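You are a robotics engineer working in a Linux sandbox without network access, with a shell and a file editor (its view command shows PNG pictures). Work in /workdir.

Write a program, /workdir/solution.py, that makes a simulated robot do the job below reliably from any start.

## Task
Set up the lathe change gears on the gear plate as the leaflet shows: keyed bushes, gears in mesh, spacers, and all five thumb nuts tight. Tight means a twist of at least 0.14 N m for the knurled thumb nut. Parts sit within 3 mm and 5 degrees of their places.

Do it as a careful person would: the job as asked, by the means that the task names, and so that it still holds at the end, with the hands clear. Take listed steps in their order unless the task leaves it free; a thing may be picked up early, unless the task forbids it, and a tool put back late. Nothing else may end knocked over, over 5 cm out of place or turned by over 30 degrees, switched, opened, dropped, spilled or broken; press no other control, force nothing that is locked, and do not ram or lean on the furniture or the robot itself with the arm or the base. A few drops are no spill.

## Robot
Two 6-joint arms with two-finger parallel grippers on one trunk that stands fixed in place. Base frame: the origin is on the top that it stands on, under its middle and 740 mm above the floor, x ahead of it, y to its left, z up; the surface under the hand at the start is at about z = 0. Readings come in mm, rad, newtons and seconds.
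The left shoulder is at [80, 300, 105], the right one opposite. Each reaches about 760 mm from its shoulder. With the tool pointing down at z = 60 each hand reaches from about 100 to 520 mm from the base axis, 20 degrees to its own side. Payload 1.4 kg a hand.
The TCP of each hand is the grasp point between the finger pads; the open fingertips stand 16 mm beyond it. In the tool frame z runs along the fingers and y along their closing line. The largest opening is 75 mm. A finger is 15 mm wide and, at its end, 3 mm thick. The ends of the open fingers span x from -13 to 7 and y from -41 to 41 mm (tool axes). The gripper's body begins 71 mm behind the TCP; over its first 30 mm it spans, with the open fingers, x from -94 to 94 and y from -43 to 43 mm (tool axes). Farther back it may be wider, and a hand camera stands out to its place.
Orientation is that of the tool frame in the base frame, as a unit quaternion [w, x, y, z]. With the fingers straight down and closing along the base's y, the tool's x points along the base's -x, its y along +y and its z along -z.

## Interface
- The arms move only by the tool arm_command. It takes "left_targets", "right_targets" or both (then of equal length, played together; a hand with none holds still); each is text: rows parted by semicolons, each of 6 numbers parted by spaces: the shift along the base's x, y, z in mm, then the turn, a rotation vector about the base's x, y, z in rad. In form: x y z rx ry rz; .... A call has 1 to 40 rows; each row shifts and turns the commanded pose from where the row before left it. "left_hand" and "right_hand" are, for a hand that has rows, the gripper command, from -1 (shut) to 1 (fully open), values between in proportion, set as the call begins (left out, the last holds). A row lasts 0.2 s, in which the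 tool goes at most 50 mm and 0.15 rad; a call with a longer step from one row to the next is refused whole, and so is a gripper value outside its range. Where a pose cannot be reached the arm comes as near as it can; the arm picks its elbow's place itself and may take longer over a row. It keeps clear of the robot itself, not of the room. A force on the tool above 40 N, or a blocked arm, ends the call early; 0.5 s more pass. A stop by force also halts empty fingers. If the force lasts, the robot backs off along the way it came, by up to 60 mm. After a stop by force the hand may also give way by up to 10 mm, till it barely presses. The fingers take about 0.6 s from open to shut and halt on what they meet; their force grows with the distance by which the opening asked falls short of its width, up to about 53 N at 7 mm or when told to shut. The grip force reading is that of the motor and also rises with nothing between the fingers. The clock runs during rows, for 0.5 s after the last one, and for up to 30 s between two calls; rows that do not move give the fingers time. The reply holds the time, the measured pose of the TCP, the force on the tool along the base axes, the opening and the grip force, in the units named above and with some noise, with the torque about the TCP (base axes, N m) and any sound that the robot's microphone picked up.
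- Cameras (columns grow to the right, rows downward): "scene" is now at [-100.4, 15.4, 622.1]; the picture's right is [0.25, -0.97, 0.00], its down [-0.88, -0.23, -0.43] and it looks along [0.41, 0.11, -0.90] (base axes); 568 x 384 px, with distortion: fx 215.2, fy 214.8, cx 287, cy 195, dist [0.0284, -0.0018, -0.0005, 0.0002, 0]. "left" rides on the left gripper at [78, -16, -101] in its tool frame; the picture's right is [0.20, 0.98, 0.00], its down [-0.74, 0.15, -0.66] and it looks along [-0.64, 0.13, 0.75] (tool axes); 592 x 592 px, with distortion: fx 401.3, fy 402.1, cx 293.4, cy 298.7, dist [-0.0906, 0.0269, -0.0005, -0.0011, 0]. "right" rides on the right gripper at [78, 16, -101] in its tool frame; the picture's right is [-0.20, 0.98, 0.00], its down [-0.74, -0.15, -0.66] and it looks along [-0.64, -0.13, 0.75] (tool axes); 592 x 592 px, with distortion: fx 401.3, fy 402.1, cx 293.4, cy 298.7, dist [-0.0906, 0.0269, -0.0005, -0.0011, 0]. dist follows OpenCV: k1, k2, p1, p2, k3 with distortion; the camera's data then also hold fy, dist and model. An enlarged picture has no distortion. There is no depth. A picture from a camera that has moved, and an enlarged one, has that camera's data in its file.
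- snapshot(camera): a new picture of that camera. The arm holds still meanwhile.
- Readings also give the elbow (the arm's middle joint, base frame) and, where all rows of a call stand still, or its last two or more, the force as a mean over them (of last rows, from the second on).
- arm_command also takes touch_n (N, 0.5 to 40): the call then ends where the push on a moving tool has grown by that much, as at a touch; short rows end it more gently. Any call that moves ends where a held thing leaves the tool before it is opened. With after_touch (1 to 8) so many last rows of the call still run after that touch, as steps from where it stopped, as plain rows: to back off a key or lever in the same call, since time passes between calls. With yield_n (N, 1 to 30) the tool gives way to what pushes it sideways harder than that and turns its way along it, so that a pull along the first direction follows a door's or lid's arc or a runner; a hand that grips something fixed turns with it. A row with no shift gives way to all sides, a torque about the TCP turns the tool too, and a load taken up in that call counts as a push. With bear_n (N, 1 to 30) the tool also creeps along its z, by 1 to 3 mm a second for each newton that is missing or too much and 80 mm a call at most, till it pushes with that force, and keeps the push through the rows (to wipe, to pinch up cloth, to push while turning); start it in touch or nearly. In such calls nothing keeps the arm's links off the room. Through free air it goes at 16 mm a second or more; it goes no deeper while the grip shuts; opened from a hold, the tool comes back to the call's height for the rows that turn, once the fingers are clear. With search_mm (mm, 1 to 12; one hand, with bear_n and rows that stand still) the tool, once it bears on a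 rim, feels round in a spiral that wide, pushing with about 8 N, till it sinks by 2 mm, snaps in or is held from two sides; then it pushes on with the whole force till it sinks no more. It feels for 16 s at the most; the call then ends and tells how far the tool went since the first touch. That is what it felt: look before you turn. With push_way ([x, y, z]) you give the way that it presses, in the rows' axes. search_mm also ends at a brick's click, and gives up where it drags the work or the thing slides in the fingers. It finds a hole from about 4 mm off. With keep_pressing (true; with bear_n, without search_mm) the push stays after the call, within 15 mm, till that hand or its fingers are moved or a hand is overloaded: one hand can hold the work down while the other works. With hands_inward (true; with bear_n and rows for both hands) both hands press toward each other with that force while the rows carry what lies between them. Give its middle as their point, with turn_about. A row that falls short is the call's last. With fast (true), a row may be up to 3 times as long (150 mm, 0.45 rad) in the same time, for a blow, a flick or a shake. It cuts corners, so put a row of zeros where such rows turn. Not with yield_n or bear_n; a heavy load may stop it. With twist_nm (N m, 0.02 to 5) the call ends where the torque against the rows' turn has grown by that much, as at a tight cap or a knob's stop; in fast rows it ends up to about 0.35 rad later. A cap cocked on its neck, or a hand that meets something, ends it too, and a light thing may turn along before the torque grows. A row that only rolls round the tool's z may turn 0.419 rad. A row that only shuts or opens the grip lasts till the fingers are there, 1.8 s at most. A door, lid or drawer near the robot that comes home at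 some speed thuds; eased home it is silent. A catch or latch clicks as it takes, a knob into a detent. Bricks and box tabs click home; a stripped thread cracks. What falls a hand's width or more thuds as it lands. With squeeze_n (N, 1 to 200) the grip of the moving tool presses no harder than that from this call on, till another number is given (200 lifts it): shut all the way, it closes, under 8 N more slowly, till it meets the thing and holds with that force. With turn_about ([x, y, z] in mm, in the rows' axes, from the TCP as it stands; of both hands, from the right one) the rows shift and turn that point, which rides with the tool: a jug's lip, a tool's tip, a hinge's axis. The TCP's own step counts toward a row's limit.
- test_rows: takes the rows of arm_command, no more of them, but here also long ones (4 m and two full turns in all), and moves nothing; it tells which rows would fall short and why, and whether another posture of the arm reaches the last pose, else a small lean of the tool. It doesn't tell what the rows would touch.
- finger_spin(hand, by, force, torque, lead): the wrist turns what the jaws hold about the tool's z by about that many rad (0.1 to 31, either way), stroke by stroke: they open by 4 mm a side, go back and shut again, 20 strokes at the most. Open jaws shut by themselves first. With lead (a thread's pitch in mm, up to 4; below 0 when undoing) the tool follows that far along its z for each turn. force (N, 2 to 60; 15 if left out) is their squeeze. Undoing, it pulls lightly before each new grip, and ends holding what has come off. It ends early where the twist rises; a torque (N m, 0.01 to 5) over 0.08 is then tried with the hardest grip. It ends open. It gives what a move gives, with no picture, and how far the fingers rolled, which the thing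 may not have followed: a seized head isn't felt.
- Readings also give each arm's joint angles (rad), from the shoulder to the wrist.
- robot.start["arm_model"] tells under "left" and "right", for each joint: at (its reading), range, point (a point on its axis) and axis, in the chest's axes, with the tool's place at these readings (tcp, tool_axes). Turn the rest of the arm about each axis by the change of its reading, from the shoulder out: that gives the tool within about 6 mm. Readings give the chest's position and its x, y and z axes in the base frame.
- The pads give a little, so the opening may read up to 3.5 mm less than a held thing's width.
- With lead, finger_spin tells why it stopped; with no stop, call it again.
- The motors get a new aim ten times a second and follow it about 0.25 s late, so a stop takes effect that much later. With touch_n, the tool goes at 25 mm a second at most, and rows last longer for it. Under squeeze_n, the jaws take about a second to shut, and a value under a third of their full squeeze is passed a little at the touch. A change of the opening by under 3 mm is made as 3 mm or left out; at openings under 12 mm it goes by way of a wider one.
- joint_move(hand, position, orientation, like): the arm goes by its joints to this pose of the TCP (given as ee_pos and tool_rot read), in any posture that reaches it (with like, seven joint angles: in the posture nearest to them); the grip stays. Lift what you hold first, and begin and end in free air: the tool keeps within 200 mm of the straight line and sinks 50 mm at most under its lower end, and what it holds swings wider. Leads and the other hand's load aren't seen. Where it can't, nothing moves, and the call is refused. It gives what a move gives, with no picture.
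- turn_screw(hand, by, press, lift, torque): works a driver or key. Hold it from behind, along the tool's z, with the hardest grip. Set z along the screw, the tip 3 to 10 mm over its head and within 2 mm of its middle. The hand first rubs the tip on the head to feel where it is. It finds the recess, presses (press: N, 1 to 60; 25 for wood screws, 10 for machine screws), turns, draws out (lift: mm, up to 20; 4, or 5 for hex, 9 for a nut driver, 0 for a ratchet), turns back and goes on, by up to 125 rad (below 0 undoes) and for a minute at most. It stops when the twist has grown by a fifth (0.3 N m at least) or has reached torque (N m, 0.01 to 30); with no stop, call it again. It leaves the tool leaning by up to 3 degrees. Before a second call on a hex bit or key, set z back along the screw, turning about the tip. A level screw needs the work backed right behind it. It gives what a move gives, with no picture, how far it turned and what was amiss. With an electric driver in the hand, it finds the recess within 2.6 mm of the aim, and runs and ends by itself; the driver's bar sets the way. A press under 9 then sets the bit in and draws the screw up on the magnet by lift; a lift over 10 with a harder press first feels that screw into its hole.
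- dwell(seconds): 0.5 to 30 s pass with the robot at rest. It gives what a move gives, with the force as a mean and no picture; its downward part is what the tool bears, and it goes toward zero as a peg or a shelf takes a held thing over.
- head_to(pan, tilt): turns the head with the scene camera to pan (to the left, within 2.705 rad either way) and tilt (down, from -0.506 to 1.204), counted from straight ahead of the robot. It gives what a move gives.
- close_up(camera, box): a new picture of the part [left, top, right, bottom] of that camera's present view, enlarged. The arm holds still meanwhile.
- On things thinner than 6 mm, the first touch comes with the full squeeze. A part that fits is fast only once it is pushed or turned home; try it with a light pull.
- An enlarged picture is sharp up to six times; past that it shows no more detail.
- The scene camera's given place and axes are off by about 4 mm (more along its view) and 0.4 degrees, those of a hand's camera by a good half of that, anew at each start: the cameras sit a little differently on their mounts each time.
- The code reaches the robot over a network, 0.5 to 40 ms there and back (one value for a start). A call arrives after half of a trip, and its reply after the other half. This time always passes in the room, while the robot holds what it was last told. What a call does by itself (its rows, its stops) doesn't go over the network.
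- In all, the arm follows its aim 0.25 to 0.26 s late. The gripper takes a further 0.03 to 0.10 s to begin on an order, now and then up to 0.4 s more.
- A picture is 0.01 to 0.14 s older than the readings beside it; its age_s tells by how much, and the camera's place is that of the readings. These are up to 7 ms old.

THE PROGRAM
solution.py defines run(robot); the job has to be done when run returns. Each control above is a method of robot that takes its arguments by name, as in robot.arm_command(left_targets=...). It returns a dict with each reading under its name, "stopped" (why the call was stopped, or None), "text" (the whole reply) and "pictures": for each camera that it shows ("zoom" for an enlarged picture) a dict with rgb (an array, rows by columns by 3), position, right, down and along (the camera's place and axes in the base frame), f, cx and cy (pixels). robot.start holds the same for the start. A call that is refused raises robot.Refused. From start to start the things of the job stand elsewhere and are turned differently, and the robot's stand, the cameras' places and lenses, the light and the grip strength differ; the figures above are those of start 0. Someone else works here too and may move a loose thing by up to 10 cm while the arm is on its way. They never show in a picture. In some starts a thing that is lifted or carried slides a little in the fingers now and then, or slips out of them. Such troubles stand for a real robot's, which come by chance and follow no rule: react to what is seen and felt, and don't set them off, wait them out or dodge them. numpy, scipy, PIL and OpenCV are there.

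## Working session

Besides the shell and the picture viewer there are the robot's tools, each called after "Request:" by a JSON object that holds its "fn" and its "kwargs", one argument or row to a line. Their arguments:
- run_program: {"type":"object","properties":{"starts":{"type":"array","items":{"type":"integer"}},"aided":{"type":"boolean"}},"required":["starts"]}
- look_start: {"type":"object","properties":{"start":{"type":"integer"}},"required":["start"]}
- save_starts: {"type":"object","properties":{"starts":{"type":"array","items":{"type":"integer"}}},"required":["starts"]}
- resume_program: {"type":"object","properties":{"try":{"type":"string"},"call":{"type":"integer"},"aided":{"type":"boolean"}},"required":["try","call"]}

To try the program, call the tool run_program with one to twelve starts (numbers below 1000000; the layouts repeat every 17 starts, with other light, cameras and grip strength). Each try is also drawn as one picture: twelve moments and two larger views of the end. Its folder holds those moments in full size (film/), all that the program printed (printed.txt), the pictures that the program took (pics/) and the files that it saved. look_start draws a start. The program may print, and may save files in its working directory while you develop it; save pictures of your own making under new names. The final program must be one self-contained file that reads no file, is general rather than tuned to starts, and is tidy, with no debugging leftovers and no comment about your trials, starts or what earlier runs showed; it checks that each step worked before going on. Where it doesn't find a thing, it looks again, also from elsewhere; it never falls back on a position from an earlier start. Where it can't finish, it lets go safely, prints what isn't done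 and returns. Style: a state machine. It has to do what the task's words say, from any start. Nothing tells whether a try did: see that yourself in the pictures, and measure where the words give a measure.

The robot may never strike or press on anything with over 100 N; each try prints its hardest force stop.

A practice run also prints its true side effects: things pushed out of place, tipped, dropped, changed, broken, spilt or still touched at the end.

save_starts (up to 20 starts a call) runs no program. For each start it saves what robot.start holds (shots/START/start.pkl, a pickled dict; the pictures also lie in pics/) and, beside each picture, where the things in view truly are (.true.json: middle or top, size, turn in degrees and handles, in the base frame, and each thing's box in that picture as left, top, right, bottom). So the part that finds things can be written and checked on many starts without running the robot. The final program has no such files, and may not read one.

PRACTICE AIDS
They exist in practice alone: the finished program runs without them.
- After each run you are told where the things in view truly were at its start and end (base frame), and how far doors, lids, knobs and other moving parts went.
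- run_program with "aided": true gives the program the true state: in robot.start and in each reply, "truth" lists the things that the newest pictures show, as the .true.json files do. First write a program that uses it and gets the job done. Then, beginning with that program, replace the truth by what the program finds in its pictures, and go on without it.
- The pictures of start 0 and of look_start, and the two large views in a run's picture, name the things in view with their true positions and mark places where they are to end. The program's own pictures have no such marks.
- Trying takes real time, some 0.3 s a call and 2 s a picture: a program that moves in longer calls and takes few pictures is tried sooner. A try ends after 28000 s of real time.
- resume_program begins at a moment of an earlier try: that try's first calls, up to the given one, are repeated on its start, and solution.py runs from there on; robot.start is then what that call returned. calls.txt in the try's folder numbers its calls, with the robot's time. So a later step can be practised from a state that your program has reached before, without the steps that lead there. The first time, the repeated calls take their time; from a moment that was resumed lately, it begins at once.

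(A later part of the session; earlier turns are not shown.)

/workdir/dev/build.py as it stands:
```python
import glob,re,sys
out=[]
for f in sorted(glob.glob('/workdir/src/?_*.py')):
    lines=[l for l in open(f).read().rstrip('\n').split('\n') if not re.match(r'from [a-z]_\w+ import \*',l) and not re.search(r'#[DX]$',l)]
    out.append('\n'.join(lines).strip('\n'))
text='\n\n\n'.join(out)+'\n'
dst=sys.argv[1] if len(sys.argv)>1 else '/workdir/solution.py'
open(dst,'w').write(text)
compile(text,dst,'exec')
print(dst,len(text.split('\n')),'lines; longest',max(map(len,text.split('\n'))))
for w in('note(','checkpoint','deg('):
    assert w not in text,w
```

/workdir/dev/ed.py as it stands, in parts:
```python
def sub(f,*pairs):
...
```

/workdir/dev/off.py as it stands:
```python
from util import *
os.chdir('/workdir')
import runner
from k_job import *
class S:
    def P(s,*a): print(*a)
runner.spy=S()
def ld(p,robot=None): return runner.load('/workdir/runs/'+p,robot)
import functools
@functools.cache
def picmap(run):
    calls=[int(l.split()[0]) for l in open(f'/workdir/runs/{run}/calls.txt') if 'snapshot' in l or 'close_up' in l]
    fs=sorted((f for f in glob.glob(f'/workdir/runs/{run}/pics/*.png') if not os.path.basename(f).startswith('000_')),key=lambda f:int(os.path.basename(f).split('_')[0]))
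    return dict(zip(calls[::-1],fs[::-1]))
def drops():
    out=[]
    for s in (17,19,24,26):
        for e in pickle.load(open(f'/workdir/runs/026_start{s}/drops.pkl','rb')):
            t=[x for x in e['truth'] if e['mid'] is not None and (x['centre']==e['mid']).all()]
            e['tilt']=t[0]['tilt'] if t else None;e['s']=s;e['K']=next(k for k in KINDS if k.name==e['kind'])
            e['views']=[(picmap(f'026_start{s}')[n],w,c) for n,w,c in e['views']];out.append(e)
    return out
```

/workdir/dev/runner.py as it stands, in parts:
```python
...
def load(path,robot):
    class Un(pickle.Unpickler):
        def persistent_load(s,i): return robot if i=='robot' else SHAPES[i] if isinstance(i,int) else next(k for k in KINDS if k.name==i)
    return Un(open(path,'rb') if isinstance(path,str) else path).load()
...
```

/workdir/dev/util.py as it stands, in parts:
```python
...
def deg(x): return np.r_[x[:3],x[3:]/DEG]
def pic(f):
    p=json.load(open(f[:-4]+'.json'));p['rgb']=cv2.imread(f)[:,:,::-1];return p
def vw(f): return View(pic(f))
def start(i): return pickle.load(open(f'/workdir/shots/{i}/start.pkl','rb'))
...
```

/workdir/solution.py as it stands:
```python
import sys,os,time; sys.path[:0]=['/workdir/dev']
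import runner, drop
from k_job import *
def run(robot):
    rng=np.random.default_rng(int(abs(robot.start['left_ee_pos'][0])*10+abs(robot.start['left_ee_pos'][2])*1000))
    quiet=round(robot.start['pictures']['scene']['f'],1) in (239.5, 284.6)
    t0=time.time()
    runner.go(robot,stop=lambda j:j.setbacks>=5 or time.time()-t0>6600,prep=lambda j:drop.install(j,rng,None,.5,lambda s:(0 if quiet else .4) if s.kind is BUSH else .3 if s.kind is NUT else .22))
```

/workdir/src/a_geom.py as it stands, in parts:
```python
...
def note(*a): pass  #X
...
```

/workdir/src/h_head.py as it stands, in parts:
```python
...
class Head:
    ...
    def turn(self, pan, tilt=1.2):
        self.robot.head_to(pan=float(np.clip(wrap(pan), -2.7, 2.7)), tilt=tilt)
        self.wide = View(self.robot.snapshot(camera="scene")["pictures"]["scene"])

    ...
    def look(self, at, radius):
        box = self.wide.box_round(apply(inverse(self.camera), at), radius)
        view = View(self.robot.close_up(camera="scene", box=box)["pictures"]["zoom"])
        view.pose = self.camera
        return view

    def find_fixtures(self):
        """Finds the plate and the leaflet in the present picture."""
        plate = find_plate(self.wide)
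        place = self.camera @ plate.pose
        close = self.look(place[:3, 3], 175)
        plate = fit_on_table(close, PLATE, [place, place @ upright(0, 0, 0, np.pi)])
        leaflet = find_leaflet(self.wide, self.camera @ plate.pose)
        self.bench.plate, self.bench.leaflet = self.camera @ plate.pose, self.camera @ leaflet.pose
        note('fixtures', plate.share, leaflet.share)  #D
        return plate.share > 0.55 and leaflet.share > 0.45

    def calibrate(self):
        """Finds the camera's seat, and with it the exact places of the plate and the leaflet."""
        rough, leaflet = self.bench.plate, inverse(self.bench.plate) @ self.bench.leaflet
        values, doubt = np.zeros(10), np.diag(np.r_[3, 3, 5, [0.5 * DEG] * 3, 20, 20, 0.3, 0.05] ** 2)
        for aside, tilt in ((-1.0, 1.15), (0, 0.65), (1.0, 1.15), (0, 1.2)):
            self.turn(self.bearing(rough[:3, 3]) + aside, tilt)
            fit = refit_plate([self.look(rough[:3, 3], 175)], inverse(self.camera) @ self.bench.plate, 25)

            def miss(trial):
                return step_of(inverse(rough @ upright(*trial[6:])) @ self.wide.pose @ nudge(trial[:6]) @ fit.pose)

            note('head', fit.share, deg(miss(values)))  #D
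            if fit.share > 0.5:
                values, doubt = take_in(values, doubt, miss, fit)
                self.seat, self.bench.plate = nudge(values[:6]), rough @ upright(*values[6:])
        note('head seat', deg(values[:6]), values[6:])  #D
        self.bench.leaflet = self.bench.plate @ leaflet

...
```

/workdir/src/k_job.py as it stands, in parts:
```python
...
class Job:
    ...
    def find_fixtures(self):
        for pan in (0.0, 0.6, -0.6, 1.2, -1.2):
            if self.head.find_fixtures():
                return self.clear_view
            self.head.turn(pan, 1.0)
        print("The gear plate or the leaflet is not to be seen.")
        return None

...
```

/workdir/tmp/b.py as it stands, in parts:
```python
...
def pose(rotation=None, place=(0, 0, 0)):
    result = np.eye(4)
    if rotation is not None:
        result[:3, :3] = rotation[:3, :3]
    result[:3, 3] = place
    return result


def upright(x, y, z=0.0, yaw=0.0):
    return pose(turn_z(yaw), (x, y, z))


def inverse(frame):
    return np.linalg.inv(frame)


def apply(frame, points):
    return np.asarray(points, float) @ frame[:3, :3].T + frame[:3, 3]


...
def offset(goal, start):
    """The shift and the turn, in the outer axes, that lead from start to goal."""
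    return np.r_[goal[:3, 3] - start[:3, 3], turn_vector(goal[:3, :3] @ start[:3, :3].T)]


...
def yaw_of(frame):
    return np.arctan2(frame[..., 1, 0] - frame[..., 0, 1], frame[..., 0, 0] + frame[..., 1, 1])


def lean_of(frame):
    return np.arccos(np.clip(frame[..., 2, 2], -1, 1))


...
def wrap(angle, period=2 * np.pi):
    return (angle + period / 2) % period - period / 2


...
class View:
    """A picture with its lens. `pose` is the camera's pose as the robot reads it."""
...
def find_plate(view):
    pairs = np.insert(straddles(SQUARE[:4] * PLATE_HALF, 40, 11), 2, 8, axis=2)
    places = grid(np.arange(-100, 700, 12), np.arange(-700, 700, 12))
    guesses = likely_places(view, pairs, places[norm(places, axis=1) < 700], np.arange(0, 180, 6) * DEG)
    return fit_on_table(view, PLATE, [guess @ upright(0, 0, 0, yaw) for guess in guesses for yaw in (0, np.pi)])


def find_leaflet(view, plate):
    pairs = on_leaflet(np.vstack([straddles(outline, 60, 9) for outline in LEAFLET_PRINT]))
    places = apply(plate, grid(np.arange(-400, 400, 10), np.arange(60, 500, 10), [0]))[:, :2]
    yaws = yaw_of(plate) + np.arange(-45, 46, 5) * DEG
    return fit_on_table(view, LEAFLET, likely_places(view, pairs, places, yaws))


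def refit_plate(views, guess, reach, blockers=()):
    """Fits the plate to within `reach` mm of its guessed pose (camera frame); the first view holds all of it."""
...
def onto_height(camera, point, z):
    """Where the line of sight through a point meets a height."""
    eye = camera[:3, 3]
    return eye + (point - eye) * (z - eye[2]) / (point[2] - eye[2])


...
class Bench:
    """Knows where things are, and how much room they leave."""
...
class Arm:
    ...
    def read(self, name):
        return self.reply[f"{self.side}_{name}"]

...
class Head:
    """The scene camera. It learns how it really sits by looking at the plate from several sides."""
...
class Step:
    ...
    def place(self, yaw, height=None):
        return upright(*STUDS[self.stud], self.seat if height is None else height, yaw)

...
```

View /workdir/tmp/m.png

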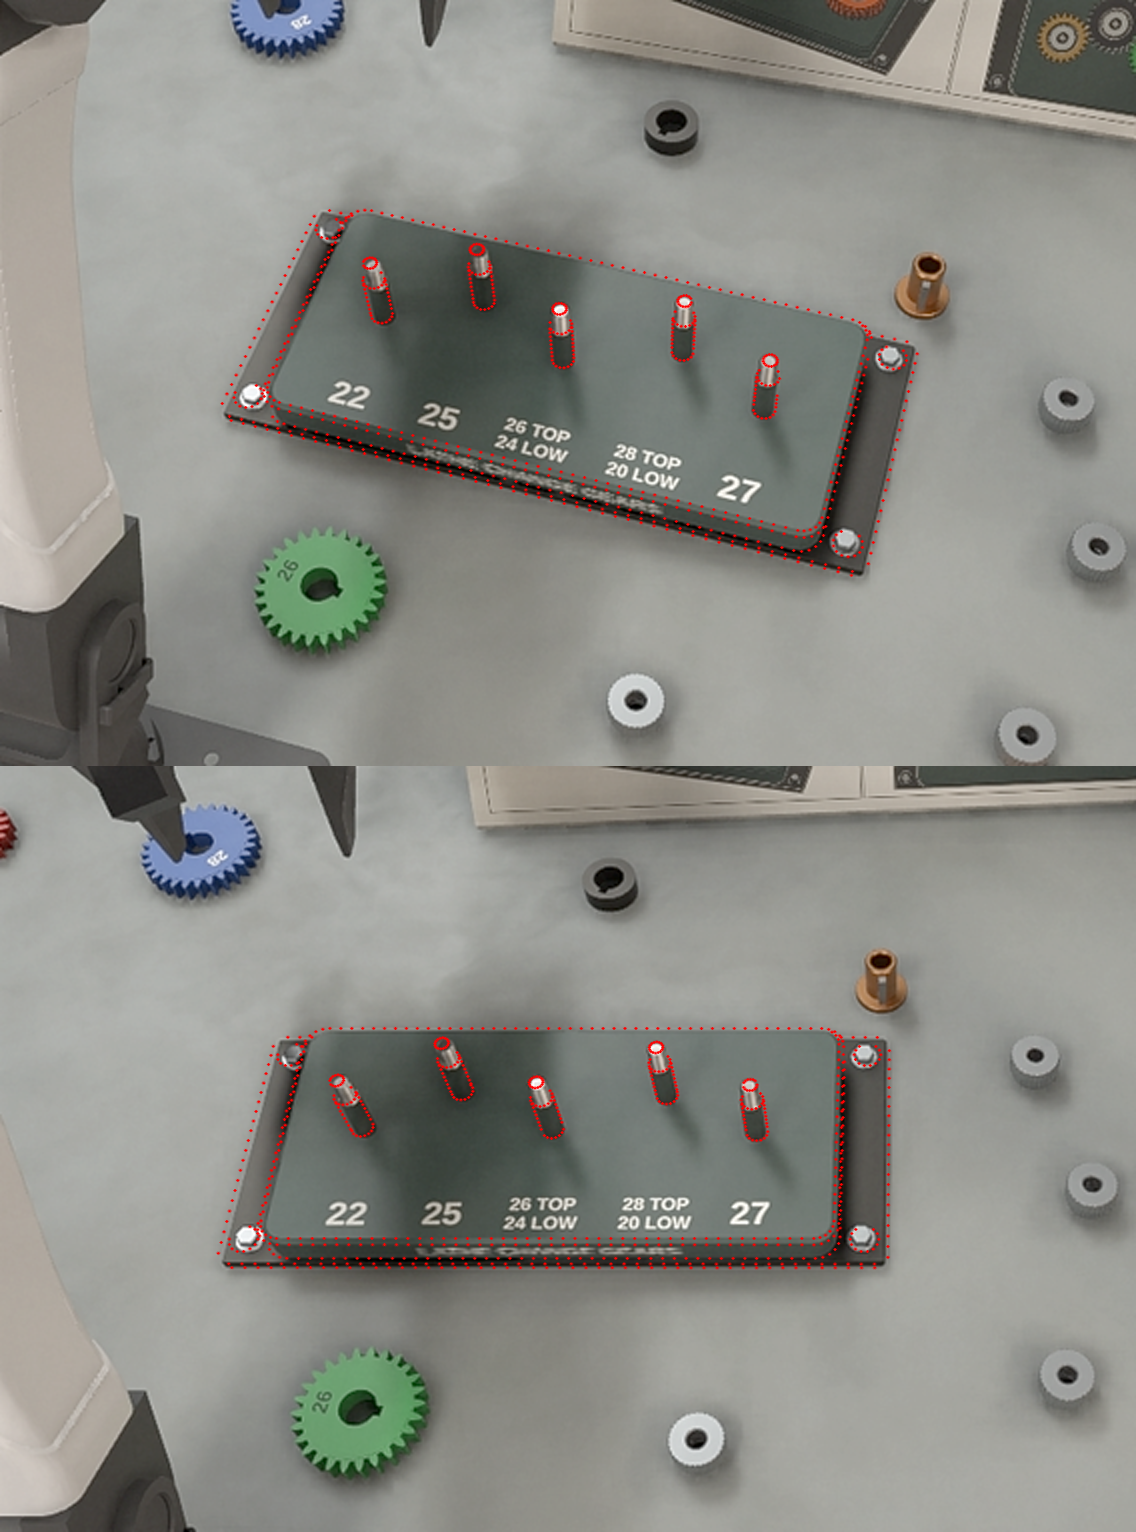

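```bash
cd /workdir/dev; cat > t_.py <<'E'
from off import *
seen=set()
for d in sorted(glob.glob('runs/0*_start*'))[::-1]:
    s=d.split('start')[1]
    if s in seen or not os.path.exists(d+'/pics/001_zoom.png') or not os.path.exists(d+'/log.txt') or 'fixtures 0' not in open(d+'/log.txt').read(600): continue
    seen.add(s)
    W=vw(d+'/pics/000_scene.png');Z=vw(d+'/pics/001_zoom.png')
    t=time.time();p=find_plate(W);place=W.pose@p.pose;o=f'{s:>4} {p.share:.2f} |'
    for g in (place,place@upright(0,0,0,np.pi)):
        r=refit_plate([Z],inverse(Z.pose)@g,25);pl=Z.pose@r.pose;o+=f' {r.share:.2f} {r.count} z{pl[2,3]:5.1f} y{yaw_of(pl)/DEG:5.0f} l{lean_of(pl)/DEG:.1f} |'
    print(o,'%.1f'%(time.time()-t),flush=True)
E
python t_.py
```

```text
  97 0.76 | 0.75 749 z -1.7 y  -90 l0.4 | 0.53 755 z -0.8 y   90 l0.9 | 3.4
  94 0.70 | 0.82 861 z -5.9 y -135 l0.7 | 0.48 768 z -2.3 y   45 l1.7 | 3.5
  92 0.73 | 0.85 869 z  2.0 y  -45 l0.6 | 0.59 773 z  0.7 y  135 l1.1 | 3.6
  87 0.69 | 0.80 821 z  4.7 y  -45 l0.2 | 0.57 817 z  5.1 y  135 l0.4 | 3.8
  86 0.69 | 0.81 749 z -9.0 y  -90 l0.0 | 0.57 756 z -8.0 y   90 l0.5 | 3.7
  85 0.77 | 0.79 750 z -2.7 y  -91 l0.5 | 0.58 755 z -1.8 y   89 l0.8 | 3.0
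 354 0.79 | 0.80 745 z -1.2 y  -90 l0.2 | 0.55 750 z -0.5 y   90 l0.6 | 2.8
 348 0.78 | 0.75 756 z -0.0 y  -90 l0.1 | 0.52 755 z  0.7 y   90 l0.5 | 3.6
 346 0.76 | 0.84 747 z  2.6 y  -90 l0.0 | 0.59 756 z  3.5 y   90 l0.5 | 3.3
 180 0.67 | 0.83 860 z  4.5 y  -45 l0.6 | 0.54 767 z  4.2 y  135 l0.8 | 3.4
  73 0.74 | 0.75 784 z -3.0 y  -90 l0.4 | 0.54 784 z -1.9 y   89 l0.8 | 2.9
  66 0.75 | 0.79 755 z  7.6 y  -90 l0.3 | 0.56 779 z  8.7 y   90 l0.7 | 3.6
  64 0.67 | 0.84 861 z  6.3 y -135 l0.2 | 0.61 816 z  7.4 y   45 l0.2 | 3.7
  62 0.70 | 0.78 785 z -0.3 y  -91 l0.2 | 0.55 784 z  0.5 y   89 l0.6 | 3.9
  57 0.77 | 0.76 750 z  3.9 y  -90 l0.2 | 0.54 747 z  4.5 y   90 l0.3 | 3.7
  55 0.67 | 0.86 808 z  6.2 y -135 l0.3 | 0.51 768 z  9.7 y   44 l1.2 | 4.1
  54 0.66 | 0.84 810 z 10.1 y  -45 l0.4 | 0.40 772 z -1.6 y  135 l2.7 | 3.8
  53 0.69 | 0.83 817 z  6.6 y  -45 l0.1 | 0.62 818 z  5.7 y  135 l0.5 | 3.5
  56 0.72 | 0.79 782 z  7.3 y  -90 l0.4 | 0.57 783 z  8.3 y   90 l0.9 | 3.6
  48 0.75 | 0.80 745 z -3.8 y  -90 l0.2 | 0.56 751 z -3.2 y   89 l0.6 | 3.5
  46 0.75 | 0.81 778 z  2.6 y  -89 l0.2 | 0.57 779 z  3.5 y   91 l0.6 | 4.0
  42 0.76 | 0.83 752 z  4.3 y  -90 l0.6 | 0.59 778 z  5.1 y   90 l1.0 | 4.1
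  40 0.73 | 0.82 754 z -5.7 y  -90 l0.3 | 0.56 756 z -4.9 y   89 l0.7 | 3.4
  37 0.70 | 0.82 859 z -3.7 y  -45 l0.4 | 0.51 808 z -3.4 y  135 l0.6 | 2.9
  49 0.79 | 0.82 750 z  2.3 y  -90 l0.5 | 0.60 755 z  3.2 y   90 l0.8 | 3.3
  47 0.70 | 0.79 860 z -1.9 y -135 l0.4 | 0.47 767 z  6.5 y   45 l1.5 | 3.2
  45 0.74 | 0.77 783 z  1.3 y  -90 l0.3 | 0.54 785 z  2.4 y   90 l0.5 | 3.6
  39 0.77 | 0.74 786 z  4.5 y  -90 l0.8 | 0.49 784 z  5.7 y   89 l1.3 | 3.7
  38 0.69 | 0.80 860 z  6.6 y -135 l0.5 | 0.54 815 z  9.1 y   45 l0.9 | 3.8
  36 0.68 | 0.81 825 z -3.0 y  -45 l0.6 | 0.60 823 z -2.8 y  135 l0.9 | 3.1
  26 0.75 | 0.87 860 z  3.9 y -135 l0.5 | 0.56 767 z  5.6 y   45 l0.9 | 3.7
  24 0.70 | 0.83 868 z  6.2 y  -45 l0.6 | 0.55 772 z  5.2 y  135 l1.0 | 3.8
  19 0.70 | 0.80 820 z  0.9 y  -45 l0.8 | 0.56 818 z  1.0 y  135 l1.2 | 4.3
  17 0.75 | 0.79 746 z  1.8 y  -90 l0.2 | 0.54 756 z  2.6 y   90 l0.6 | 3.8
  33 0.74 | 0.88 860 z  2.2 y -135 l0.1 | 0.62 816 z  3.7 y   45 l0.4 | 3.2
  21 0.71 | 0.83 861 z  4.4 y -135 l0.4 | 0.50 767 z  7.0 y   45 l1.2 | 3.3
  20 0.72 | 0.82 860 z -2.2 y  -45 l0.9 | 0.56 817 z -3.2 y  135 l0.8 | 3.7
   2 0.72 | 0.83 819 z -2.6 y  -45 l0.3 | 0.60 815 z -2.5 y  135 l0.6 | 4.2
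  18 0.76 | 0.79 748 z  1.4 y  -90 l0.2 | 0.56 754 z  2.2 y   90 l0.6 | 3.0
```

Request:
{"fn": "save_starts", "kwargs": {
  "starts": [1000,1001,1002,1003,1004,1005,1006,1007,1008,1009,1010,1011,1012,1013,1014,1015,1016,1017,1018,1019]
}}

```text
shots/1000: start.pkl, pics/000_scene.true.json, pics/000_right.true.json, pics/000_left.true.json
shots/1001: start.pkl, pics/000_scene.true.json, pics/000_right.true.json, pics/000_left.true.json
shots/1002: start.pkl, pics/000_scene.true.json, pics/000_right.true.json, pics/000_left.true.json
shots/1003: start.pkl, pics/000_scene.true.json, pics/000_right.true.json, pics/000_left.true.json
shots/1004: start.pkl, pics/000_scene.true.json, pics/000_right.true.json, pics/000_left.true.json
shots/1005: start.pkl, pics/000_scene.true.json, pics/000_right.true.json, pics/000_left.true.json
shots/1006: start.pkl, pics/000_scene.true.json, pics/000_right.true.json, pics/000_left.true.json
shots/1007: start.pkl, pics/000_scene.true.json, pics/000_right.true.json, pics/000_left.true.json
shots/1008: start.pkl, pics/000_scene.true.json, pics/000_right.true.json, pics/000_left.true.json
shots/1009: start.pkl, pics/000_scene.true.json, pics/000_right.true.json, pics/000_left.true.json
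shots/1010: start.pkl, pics/000_scene.true.json, pics/000_right.true.json, pics/000_left.true.json
shots/1011: start.pkl, pics/000_scene.true.json, pics/000_right.true.json, pics/000_left.true.json
shots/1012: start.pkl, pics/000_scene.true.json, pics/000_right.true.json, pics/000_left.true.json
shots/1013: start.pkl, pics/000_scene.true.json, pics/000_right.true.json, pics/000_left.true.json
shots/1014: start.pkl, pics/000_scene.true.json, pics/000_right.true.json, pics/000_left.true.json
shots/1015: start.pkl, pics/000_scene.true.json, pics/000_right.true.json, pics/000_left.true.json
shots/1016: start.pkl, pics/000_scene.true.json, pics/000_right.true.json, pics/000_left.true.json
shots/1017: start.pkl, pics/000_scene.true.json, pics/000_right.true.json, pics/000_left.true.json
shots/1018: start.pkl, pics/000_scene.true.json, pics/000_right.true.json, pics/000_left.true.json
shots/1019: start.pkl, pics/000_scene.true.json, pics/000_right.true.json, pics/000_left.true.json
```

```bash
cd /workdir/dev; cat > e_.py <<'E'
from ed import sub
sub('h_head.py',('        plate = find_plate(self.wide)\n',"        note('fixtures'"),'''        guess = find_plate(self.wide).pose
        close = self.look(apply(self.camera, guess[:3, 3]), 175)
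        plate = max((refit_plate([close], guess @ upright(0, 0, 0, yaw), 25) for yaw in (0, np.pi)),
                    key=lambda fit: fit.share)
        place = self.camera @ plate.pose
        self.bench.plate = upright(*onto_height(self.camera, place[:3, 3], 0), yaw_of(place))
        leaflet = find_leaflet(self.wide, self.bench.plate)
        self.bench.leaflet = self.camera @ leaflet.pose
''','np.r_[3, 3, 5, [0.5','np.r_[3, 3, 7, [0.5')
sub('k_job.py','''        for pan in (0.0, 0.6, -0.6, 1.2, -1.2):
            if self.head.find_fixtures():
                return self.clear_view
            self.head.turn(pan, 1.0)
''','''        for pan in (None, 0.0, 0.6, -0.6, 1.2, -1.2):
            if pan is not None:
                self.head.turn(pan, 1.0)
            if self.head.find_fixtures():
                return self.clear_view
''')
E
cat ed.py; python e_.py; sed -n 34,52p ../src/h_head.py; head -c 700 ../shots/1000/pics/000_scene.true.json; grep -o '"name": "[^"]*"' ../shots/1000/pics/000_scene.true.json | sort | uniq -c
```

```text
def sub(f,*pairs):
    p='/workdir/src/'+f;s=open(p).read()
    for a,b in zip(pairs[::2],pairs[1::2]):
        if isinstance(a,tuple):
            assert s.count(a[0])==1,(f,a[0],s.count(a[0]));i=s.index(a[0]);j=s.index(a[1],i) if a[1] else len(s);s=s[:i]+b+s[j:]
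        else:
            assert s.count(a)==1,(f,a,s.count(a));s=s.replace(a,b)
    open(p,'w').write(s)
        return view

    def find_fixtures(self):
        """Finds the plate and the leaflet in the present picture."""
        guess = find_plate(self.wide).pose
        close = self.look(apply(self.camera, guess[:3, 3]), 175)
        plate = max((refit_plate([close], guess @ upright(0, 0, 0, yaw), 25) for yaw in (0, np.pi)),
                    key=lambda fit: fit.share)
        place = self.camera @ plate.pose
        self.bench.plate = upright(*onto_height(self.camera, place[:3, 3], 0), yaw_of(place))
        leaflet = find_leaflet(self.wide, self.bench.plate)
        self.bench.leaflet = self.camera @ leaflet.pose
        note('fixtures', plate.share, leaflet.share)  #D
        return plate.share > 0.55 and leaflet.share > 0.45

    def calibrate(self):
        """Finds the camera's seat, and with it the exact places of the plate and the leaflet."""
        rough, leaflet = self.bench.plate, inverse(self.bench.plate) @ self.bench.leaflet
        values, doubt = np.zeros(10), np.diag(np.r_[3, 3, 7, [0.5 * DEG] * 3, 20, 20, 0.3, 0.05] ** 2)
{"time_s": 0.0, "things": [{"name": "keyed bush", "centre": [181.0, 84.0, 14.0], "size": [26.0, 25.0, 27.0], "yaw": -169.0, "tilt": 0, "foot_top_z": [0.0, 27.0], "box": [287, 259, 298, 272]}, {"name": "gear spacer", "centre": [259.0, -305.0, 6.0], "size": [27.0, 28.0, 11.0], "yaw": 136.0, "tilt": 0, "foot_top_z": [0.0, 11.0], "box": [459, 273, 475, 287]}, {"name": "keyed bush", "centre": [417.0, 48.0, 14.0], "size": [26.0, 25.0, 27.0], "yaw": -116.0, "tilt": 0, "foot_top_z": [0.0, 27.0], "box": [322, 187, 331, 198]}, {"name": "change gear", "centre": [235.0, 661.0, 6.0], "size": [54.0, 54.0, 11.0], "yaw": -142.0, "tilt": 0, "foot_top_z":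 [0.0, 11.0], "box": [87, 188, 109, 205]}, {"name": "ge      5 "name": "change gear"
      3 "name": "gear spacer"
      5 "name": "keyed bush"
      3 "name": "knurled thumb nut"
```

```bash
cd /workdir/dev; cat > t_.py <<'E'
from off import *
L=pickle.load(open('tmp/layouts.pkl','rb'))
for s in range(1000,1020):
    W=View(start(s)['pictures']['scene']);p=find_plate(W);pl=W.pose@p.pose;P,F,_=L[s%17]
    flip=abs(wrap(yaw_of(pl)-yaw_of(P)))>2
    if flip: pl=pl@upright(0,0,0,np.pi)
    f=find_leaflet(W,pl);fl=W.pose@f.pose
    print(s,s%17,'%.2f %.2f'%(p.share,f.share),flip,deg(offset(pl,P))[[0,1,5]],deg(offset(fl,F))[[0,1,5]],flush=True)
class R:
    def __init__(s,d): s.d=d;s.start={'pictures':{'scene':pic(d+'/pics/000_scene.png')}}
    def close_up(s,**k): return {'pictures':{'zoom':pic(s.d+'/pics/001_zoom.png')}}
for d in ['033_start86','033_start94','033_start92']+[x[5:] for x in glob.glob('runs/0*_start54')+glob.glob('runs/0*_start66')]:
    try: h=Head(R('runs/'+d),Bench())
    except Exception as e: print(d,e);continue
    print(d,h.find_fixtures());P,F,_=L[int(d.split('start')[1])%17];print(deg(offset(h.bench.plate,P)),deg(offset(h.bench.leaflet,F)))
E
python t_.py
```

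```text
1000 14 0.77 0.82 False [-15.71  -8.31  -0.49] [-16.09 -10.65  -0.53]
1001 15 0.72 0.68 False [14.91  1.19  0.01] [19.34 -0.13 -0.2 ]
1002 16 0.73 0.71 False [-8.9   5.7  -0.58] [-11.81   4.38  -0.77]
1003 0 0.76 0.75 False [10.52  4.3  -0.22] [ 9.36  3.7  -0.21]
1004 1 0.76 0.69 False [-2.92 -5.   -0.37] [-7.6  -4.67  0.23]
1005 2 0.74 0.82 False [-2.35  4.02 -0.5 ] [-0.09  1.62 -0.64]
1006 3 0.72 0.75 False [-4.2  -5.62 -0.17] [-5.86 -5.91 -0.18]
1007 4 0.70 0.84 False [-3.81 -0.85  0.08] [-2.22  0.18  0.17]
1008 5 0.73 0.71 False [-0.18 -4.96  0.16] [ 1.76 -6.36 -0.11]
1009 6 0.75 0.78 False [-3.3  -2.16 -0.48] [-3.42 -4.92 -0.5 ]
1010 7 0.71 0.84 False [-0.12 13.54  0.22] [-3.71 10.23  0.53]
1011 8 0.75 0.81 False [ 1.27 -2.81 -0.53] [-0.3  -4.15 -0.33]
1012 9 0.73 0.70 False [-3.57  4.24 -0.73] [-6.75  2.5  -0.69]
1013 10 0.68 0.80 False [-0.81  0.88 -0.04] [-1.06  0.82 -0.11]
1014 11 0.75 0.93 False [-14.6   -2.9   -0.04] [-19.65   0.67   0.68]
1015 12 0.75 0.84 False [-4.99  9.43 -0.58] [-7.5   9.62 -0.81]
1016 13 0.71 0.64 False [-6.39  1.26 -0.02] [-7.12  0.65 -0.24]
1017 14 0.76 0.70 False [-3.66  3.32 -0.13] [ 0.55  0.25 -1.07]
1018 15 0.73 0.72 False [15.43 10.45 -0.07] [19.88  9.38 -0.68]
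1019 16 0.70 0.88 False [-5.37  8.69 -0.14] [-5.9   9.61 -0.37]
033_start86 True
[-10.31  -1.6   -0.08  -0.     0.    -0.15] [-18.32   2.3   -0.25   0.     0.     0.58]
033_start94 True
[-13.56  -5.7   -0.03  -0.     0.    -0.64] [-15.59  -3.74  -0.08  -0.     0.    -0.21]
033_start92 True
[-4.24 11.25 -0.19  0.    0.   -0.05] [-6.28  6.78 -0.18  0.   -0.    0.2 ]
030_start54 True
[  1.85 -11.23  -0.    -0.    -0.     0.13] [ 2.66 -6.98  0.09 -0.   -0.   -0.29]
030_start66 True
[10.84  9.68  0.06  0.   -0.    0.32] [18.11  7.19  0.05  0.    0.   -0.16]
```

```bash
cd /workdir; cat lg lq; for r in 97 94 348 346; do echo == $r; cat runs/033_start$r/printed.txt | cut -c1-100 | uniq -c; done
```

```text
#!/bin/bash
# lg run [from] [count]
grep -v "found\|  picture\|  settle" /workdir/runs/$1/log.txt | sed 's/  */ /g; s/\[ /[/g; s/keyed //; s/thumb //' | awk -v a=${2:-0} '{n=substr($1,2)+0; if(n>=a||substr($1,1,1)!="[")print}' | cut -c1-160 | head -${3:-60}
#!/bin/bash
# brief log
/workdir/lg $1 ${2:-0} 100000 | grep -v " see \| plate \|align\|lower\|fallen?\|stroke\|nut at\|tighten\|== \|gripped\|at grasp\| comb \|errors\|mount\| key [-0-9]\| head " | cut -c1-135 | head -${3:-60}
== 97
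      1 Setback: injected drop
      1 Setback: the right arm did not get through: out of reach
      3 Setback: injected drop
      1 Setback: there is no good way to take the thumb nut
      1 Setback: injected drop
      1 The gear train is set up.
== 94
      1 Setback: injected drop
      2 Setback: the keyed bush is not where it was
      7 Setback: injected drop
      1 Setback: the right arm did not get through: stopped in row 5 (right hand): the held thing left the t
      1 Setback: no thumb nut is to be seen
      1 Setback: the left arm did not get through: stopped in row 6 (left hand): the held thing left the too
      1 The gear train is set up.
== 348
      2 Setback: injected drop
      1 Setback: the keyed bush is not where it was
      3 Setback: injected drop
      2 Setback: the keyed bush is not where it was
      3 Setback: injected drop
      1 The gear train is set up.
== 346
      1 Setback: the left arm did not get through: stopped in row 16 (left hand): the held thing left the to
      3 Setback: injected drop
      1 The gear train is set up.
```

```bash
cd /workdir; python dev/build.py; awk 'length>118' solution.py; python dev/lint.py solution.py; wc solution.py; cp solution.py tmp/solution_v3.py; grep -n "note(\|checkpoint\|open(\|#D\|#X" solution.py; head -30 solution.py; df -h /workdir | tail -1
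```

```text
/workdir/solution.py 2476 lines; longest 118
  2475  14363 121968 solution.py
"""Sets up the lathe change gears on the gear plate, as the leaflet shows.

Lengths are in mm and angles in rad. A pose is a 4 x 4 matrix.
"""
import itertools
from collections import Counter
from contextlib import suppress
from dataclasses import dataclass, replace
from functools import partial

import cv2
import numpy as np
from scipy import ndimage
from scipy.sparse.csgraph import dijkstra
from scipy.spatial.distance import cdist
from scipy.spatial.transform import Rotation

# ---------------------------------------------------------------- geometry

DEG = np.pi / 180
UP = np.array([0.0, 0.0, 1.0])
norm = np.linalg.norm


def first_of(things):
    """The first of the things that is not None, or else None."""
    return next((thing for thing in things if thing is not None), None)


def turn(vector):
/dev/vda        252G   17G   66G  20% /
```

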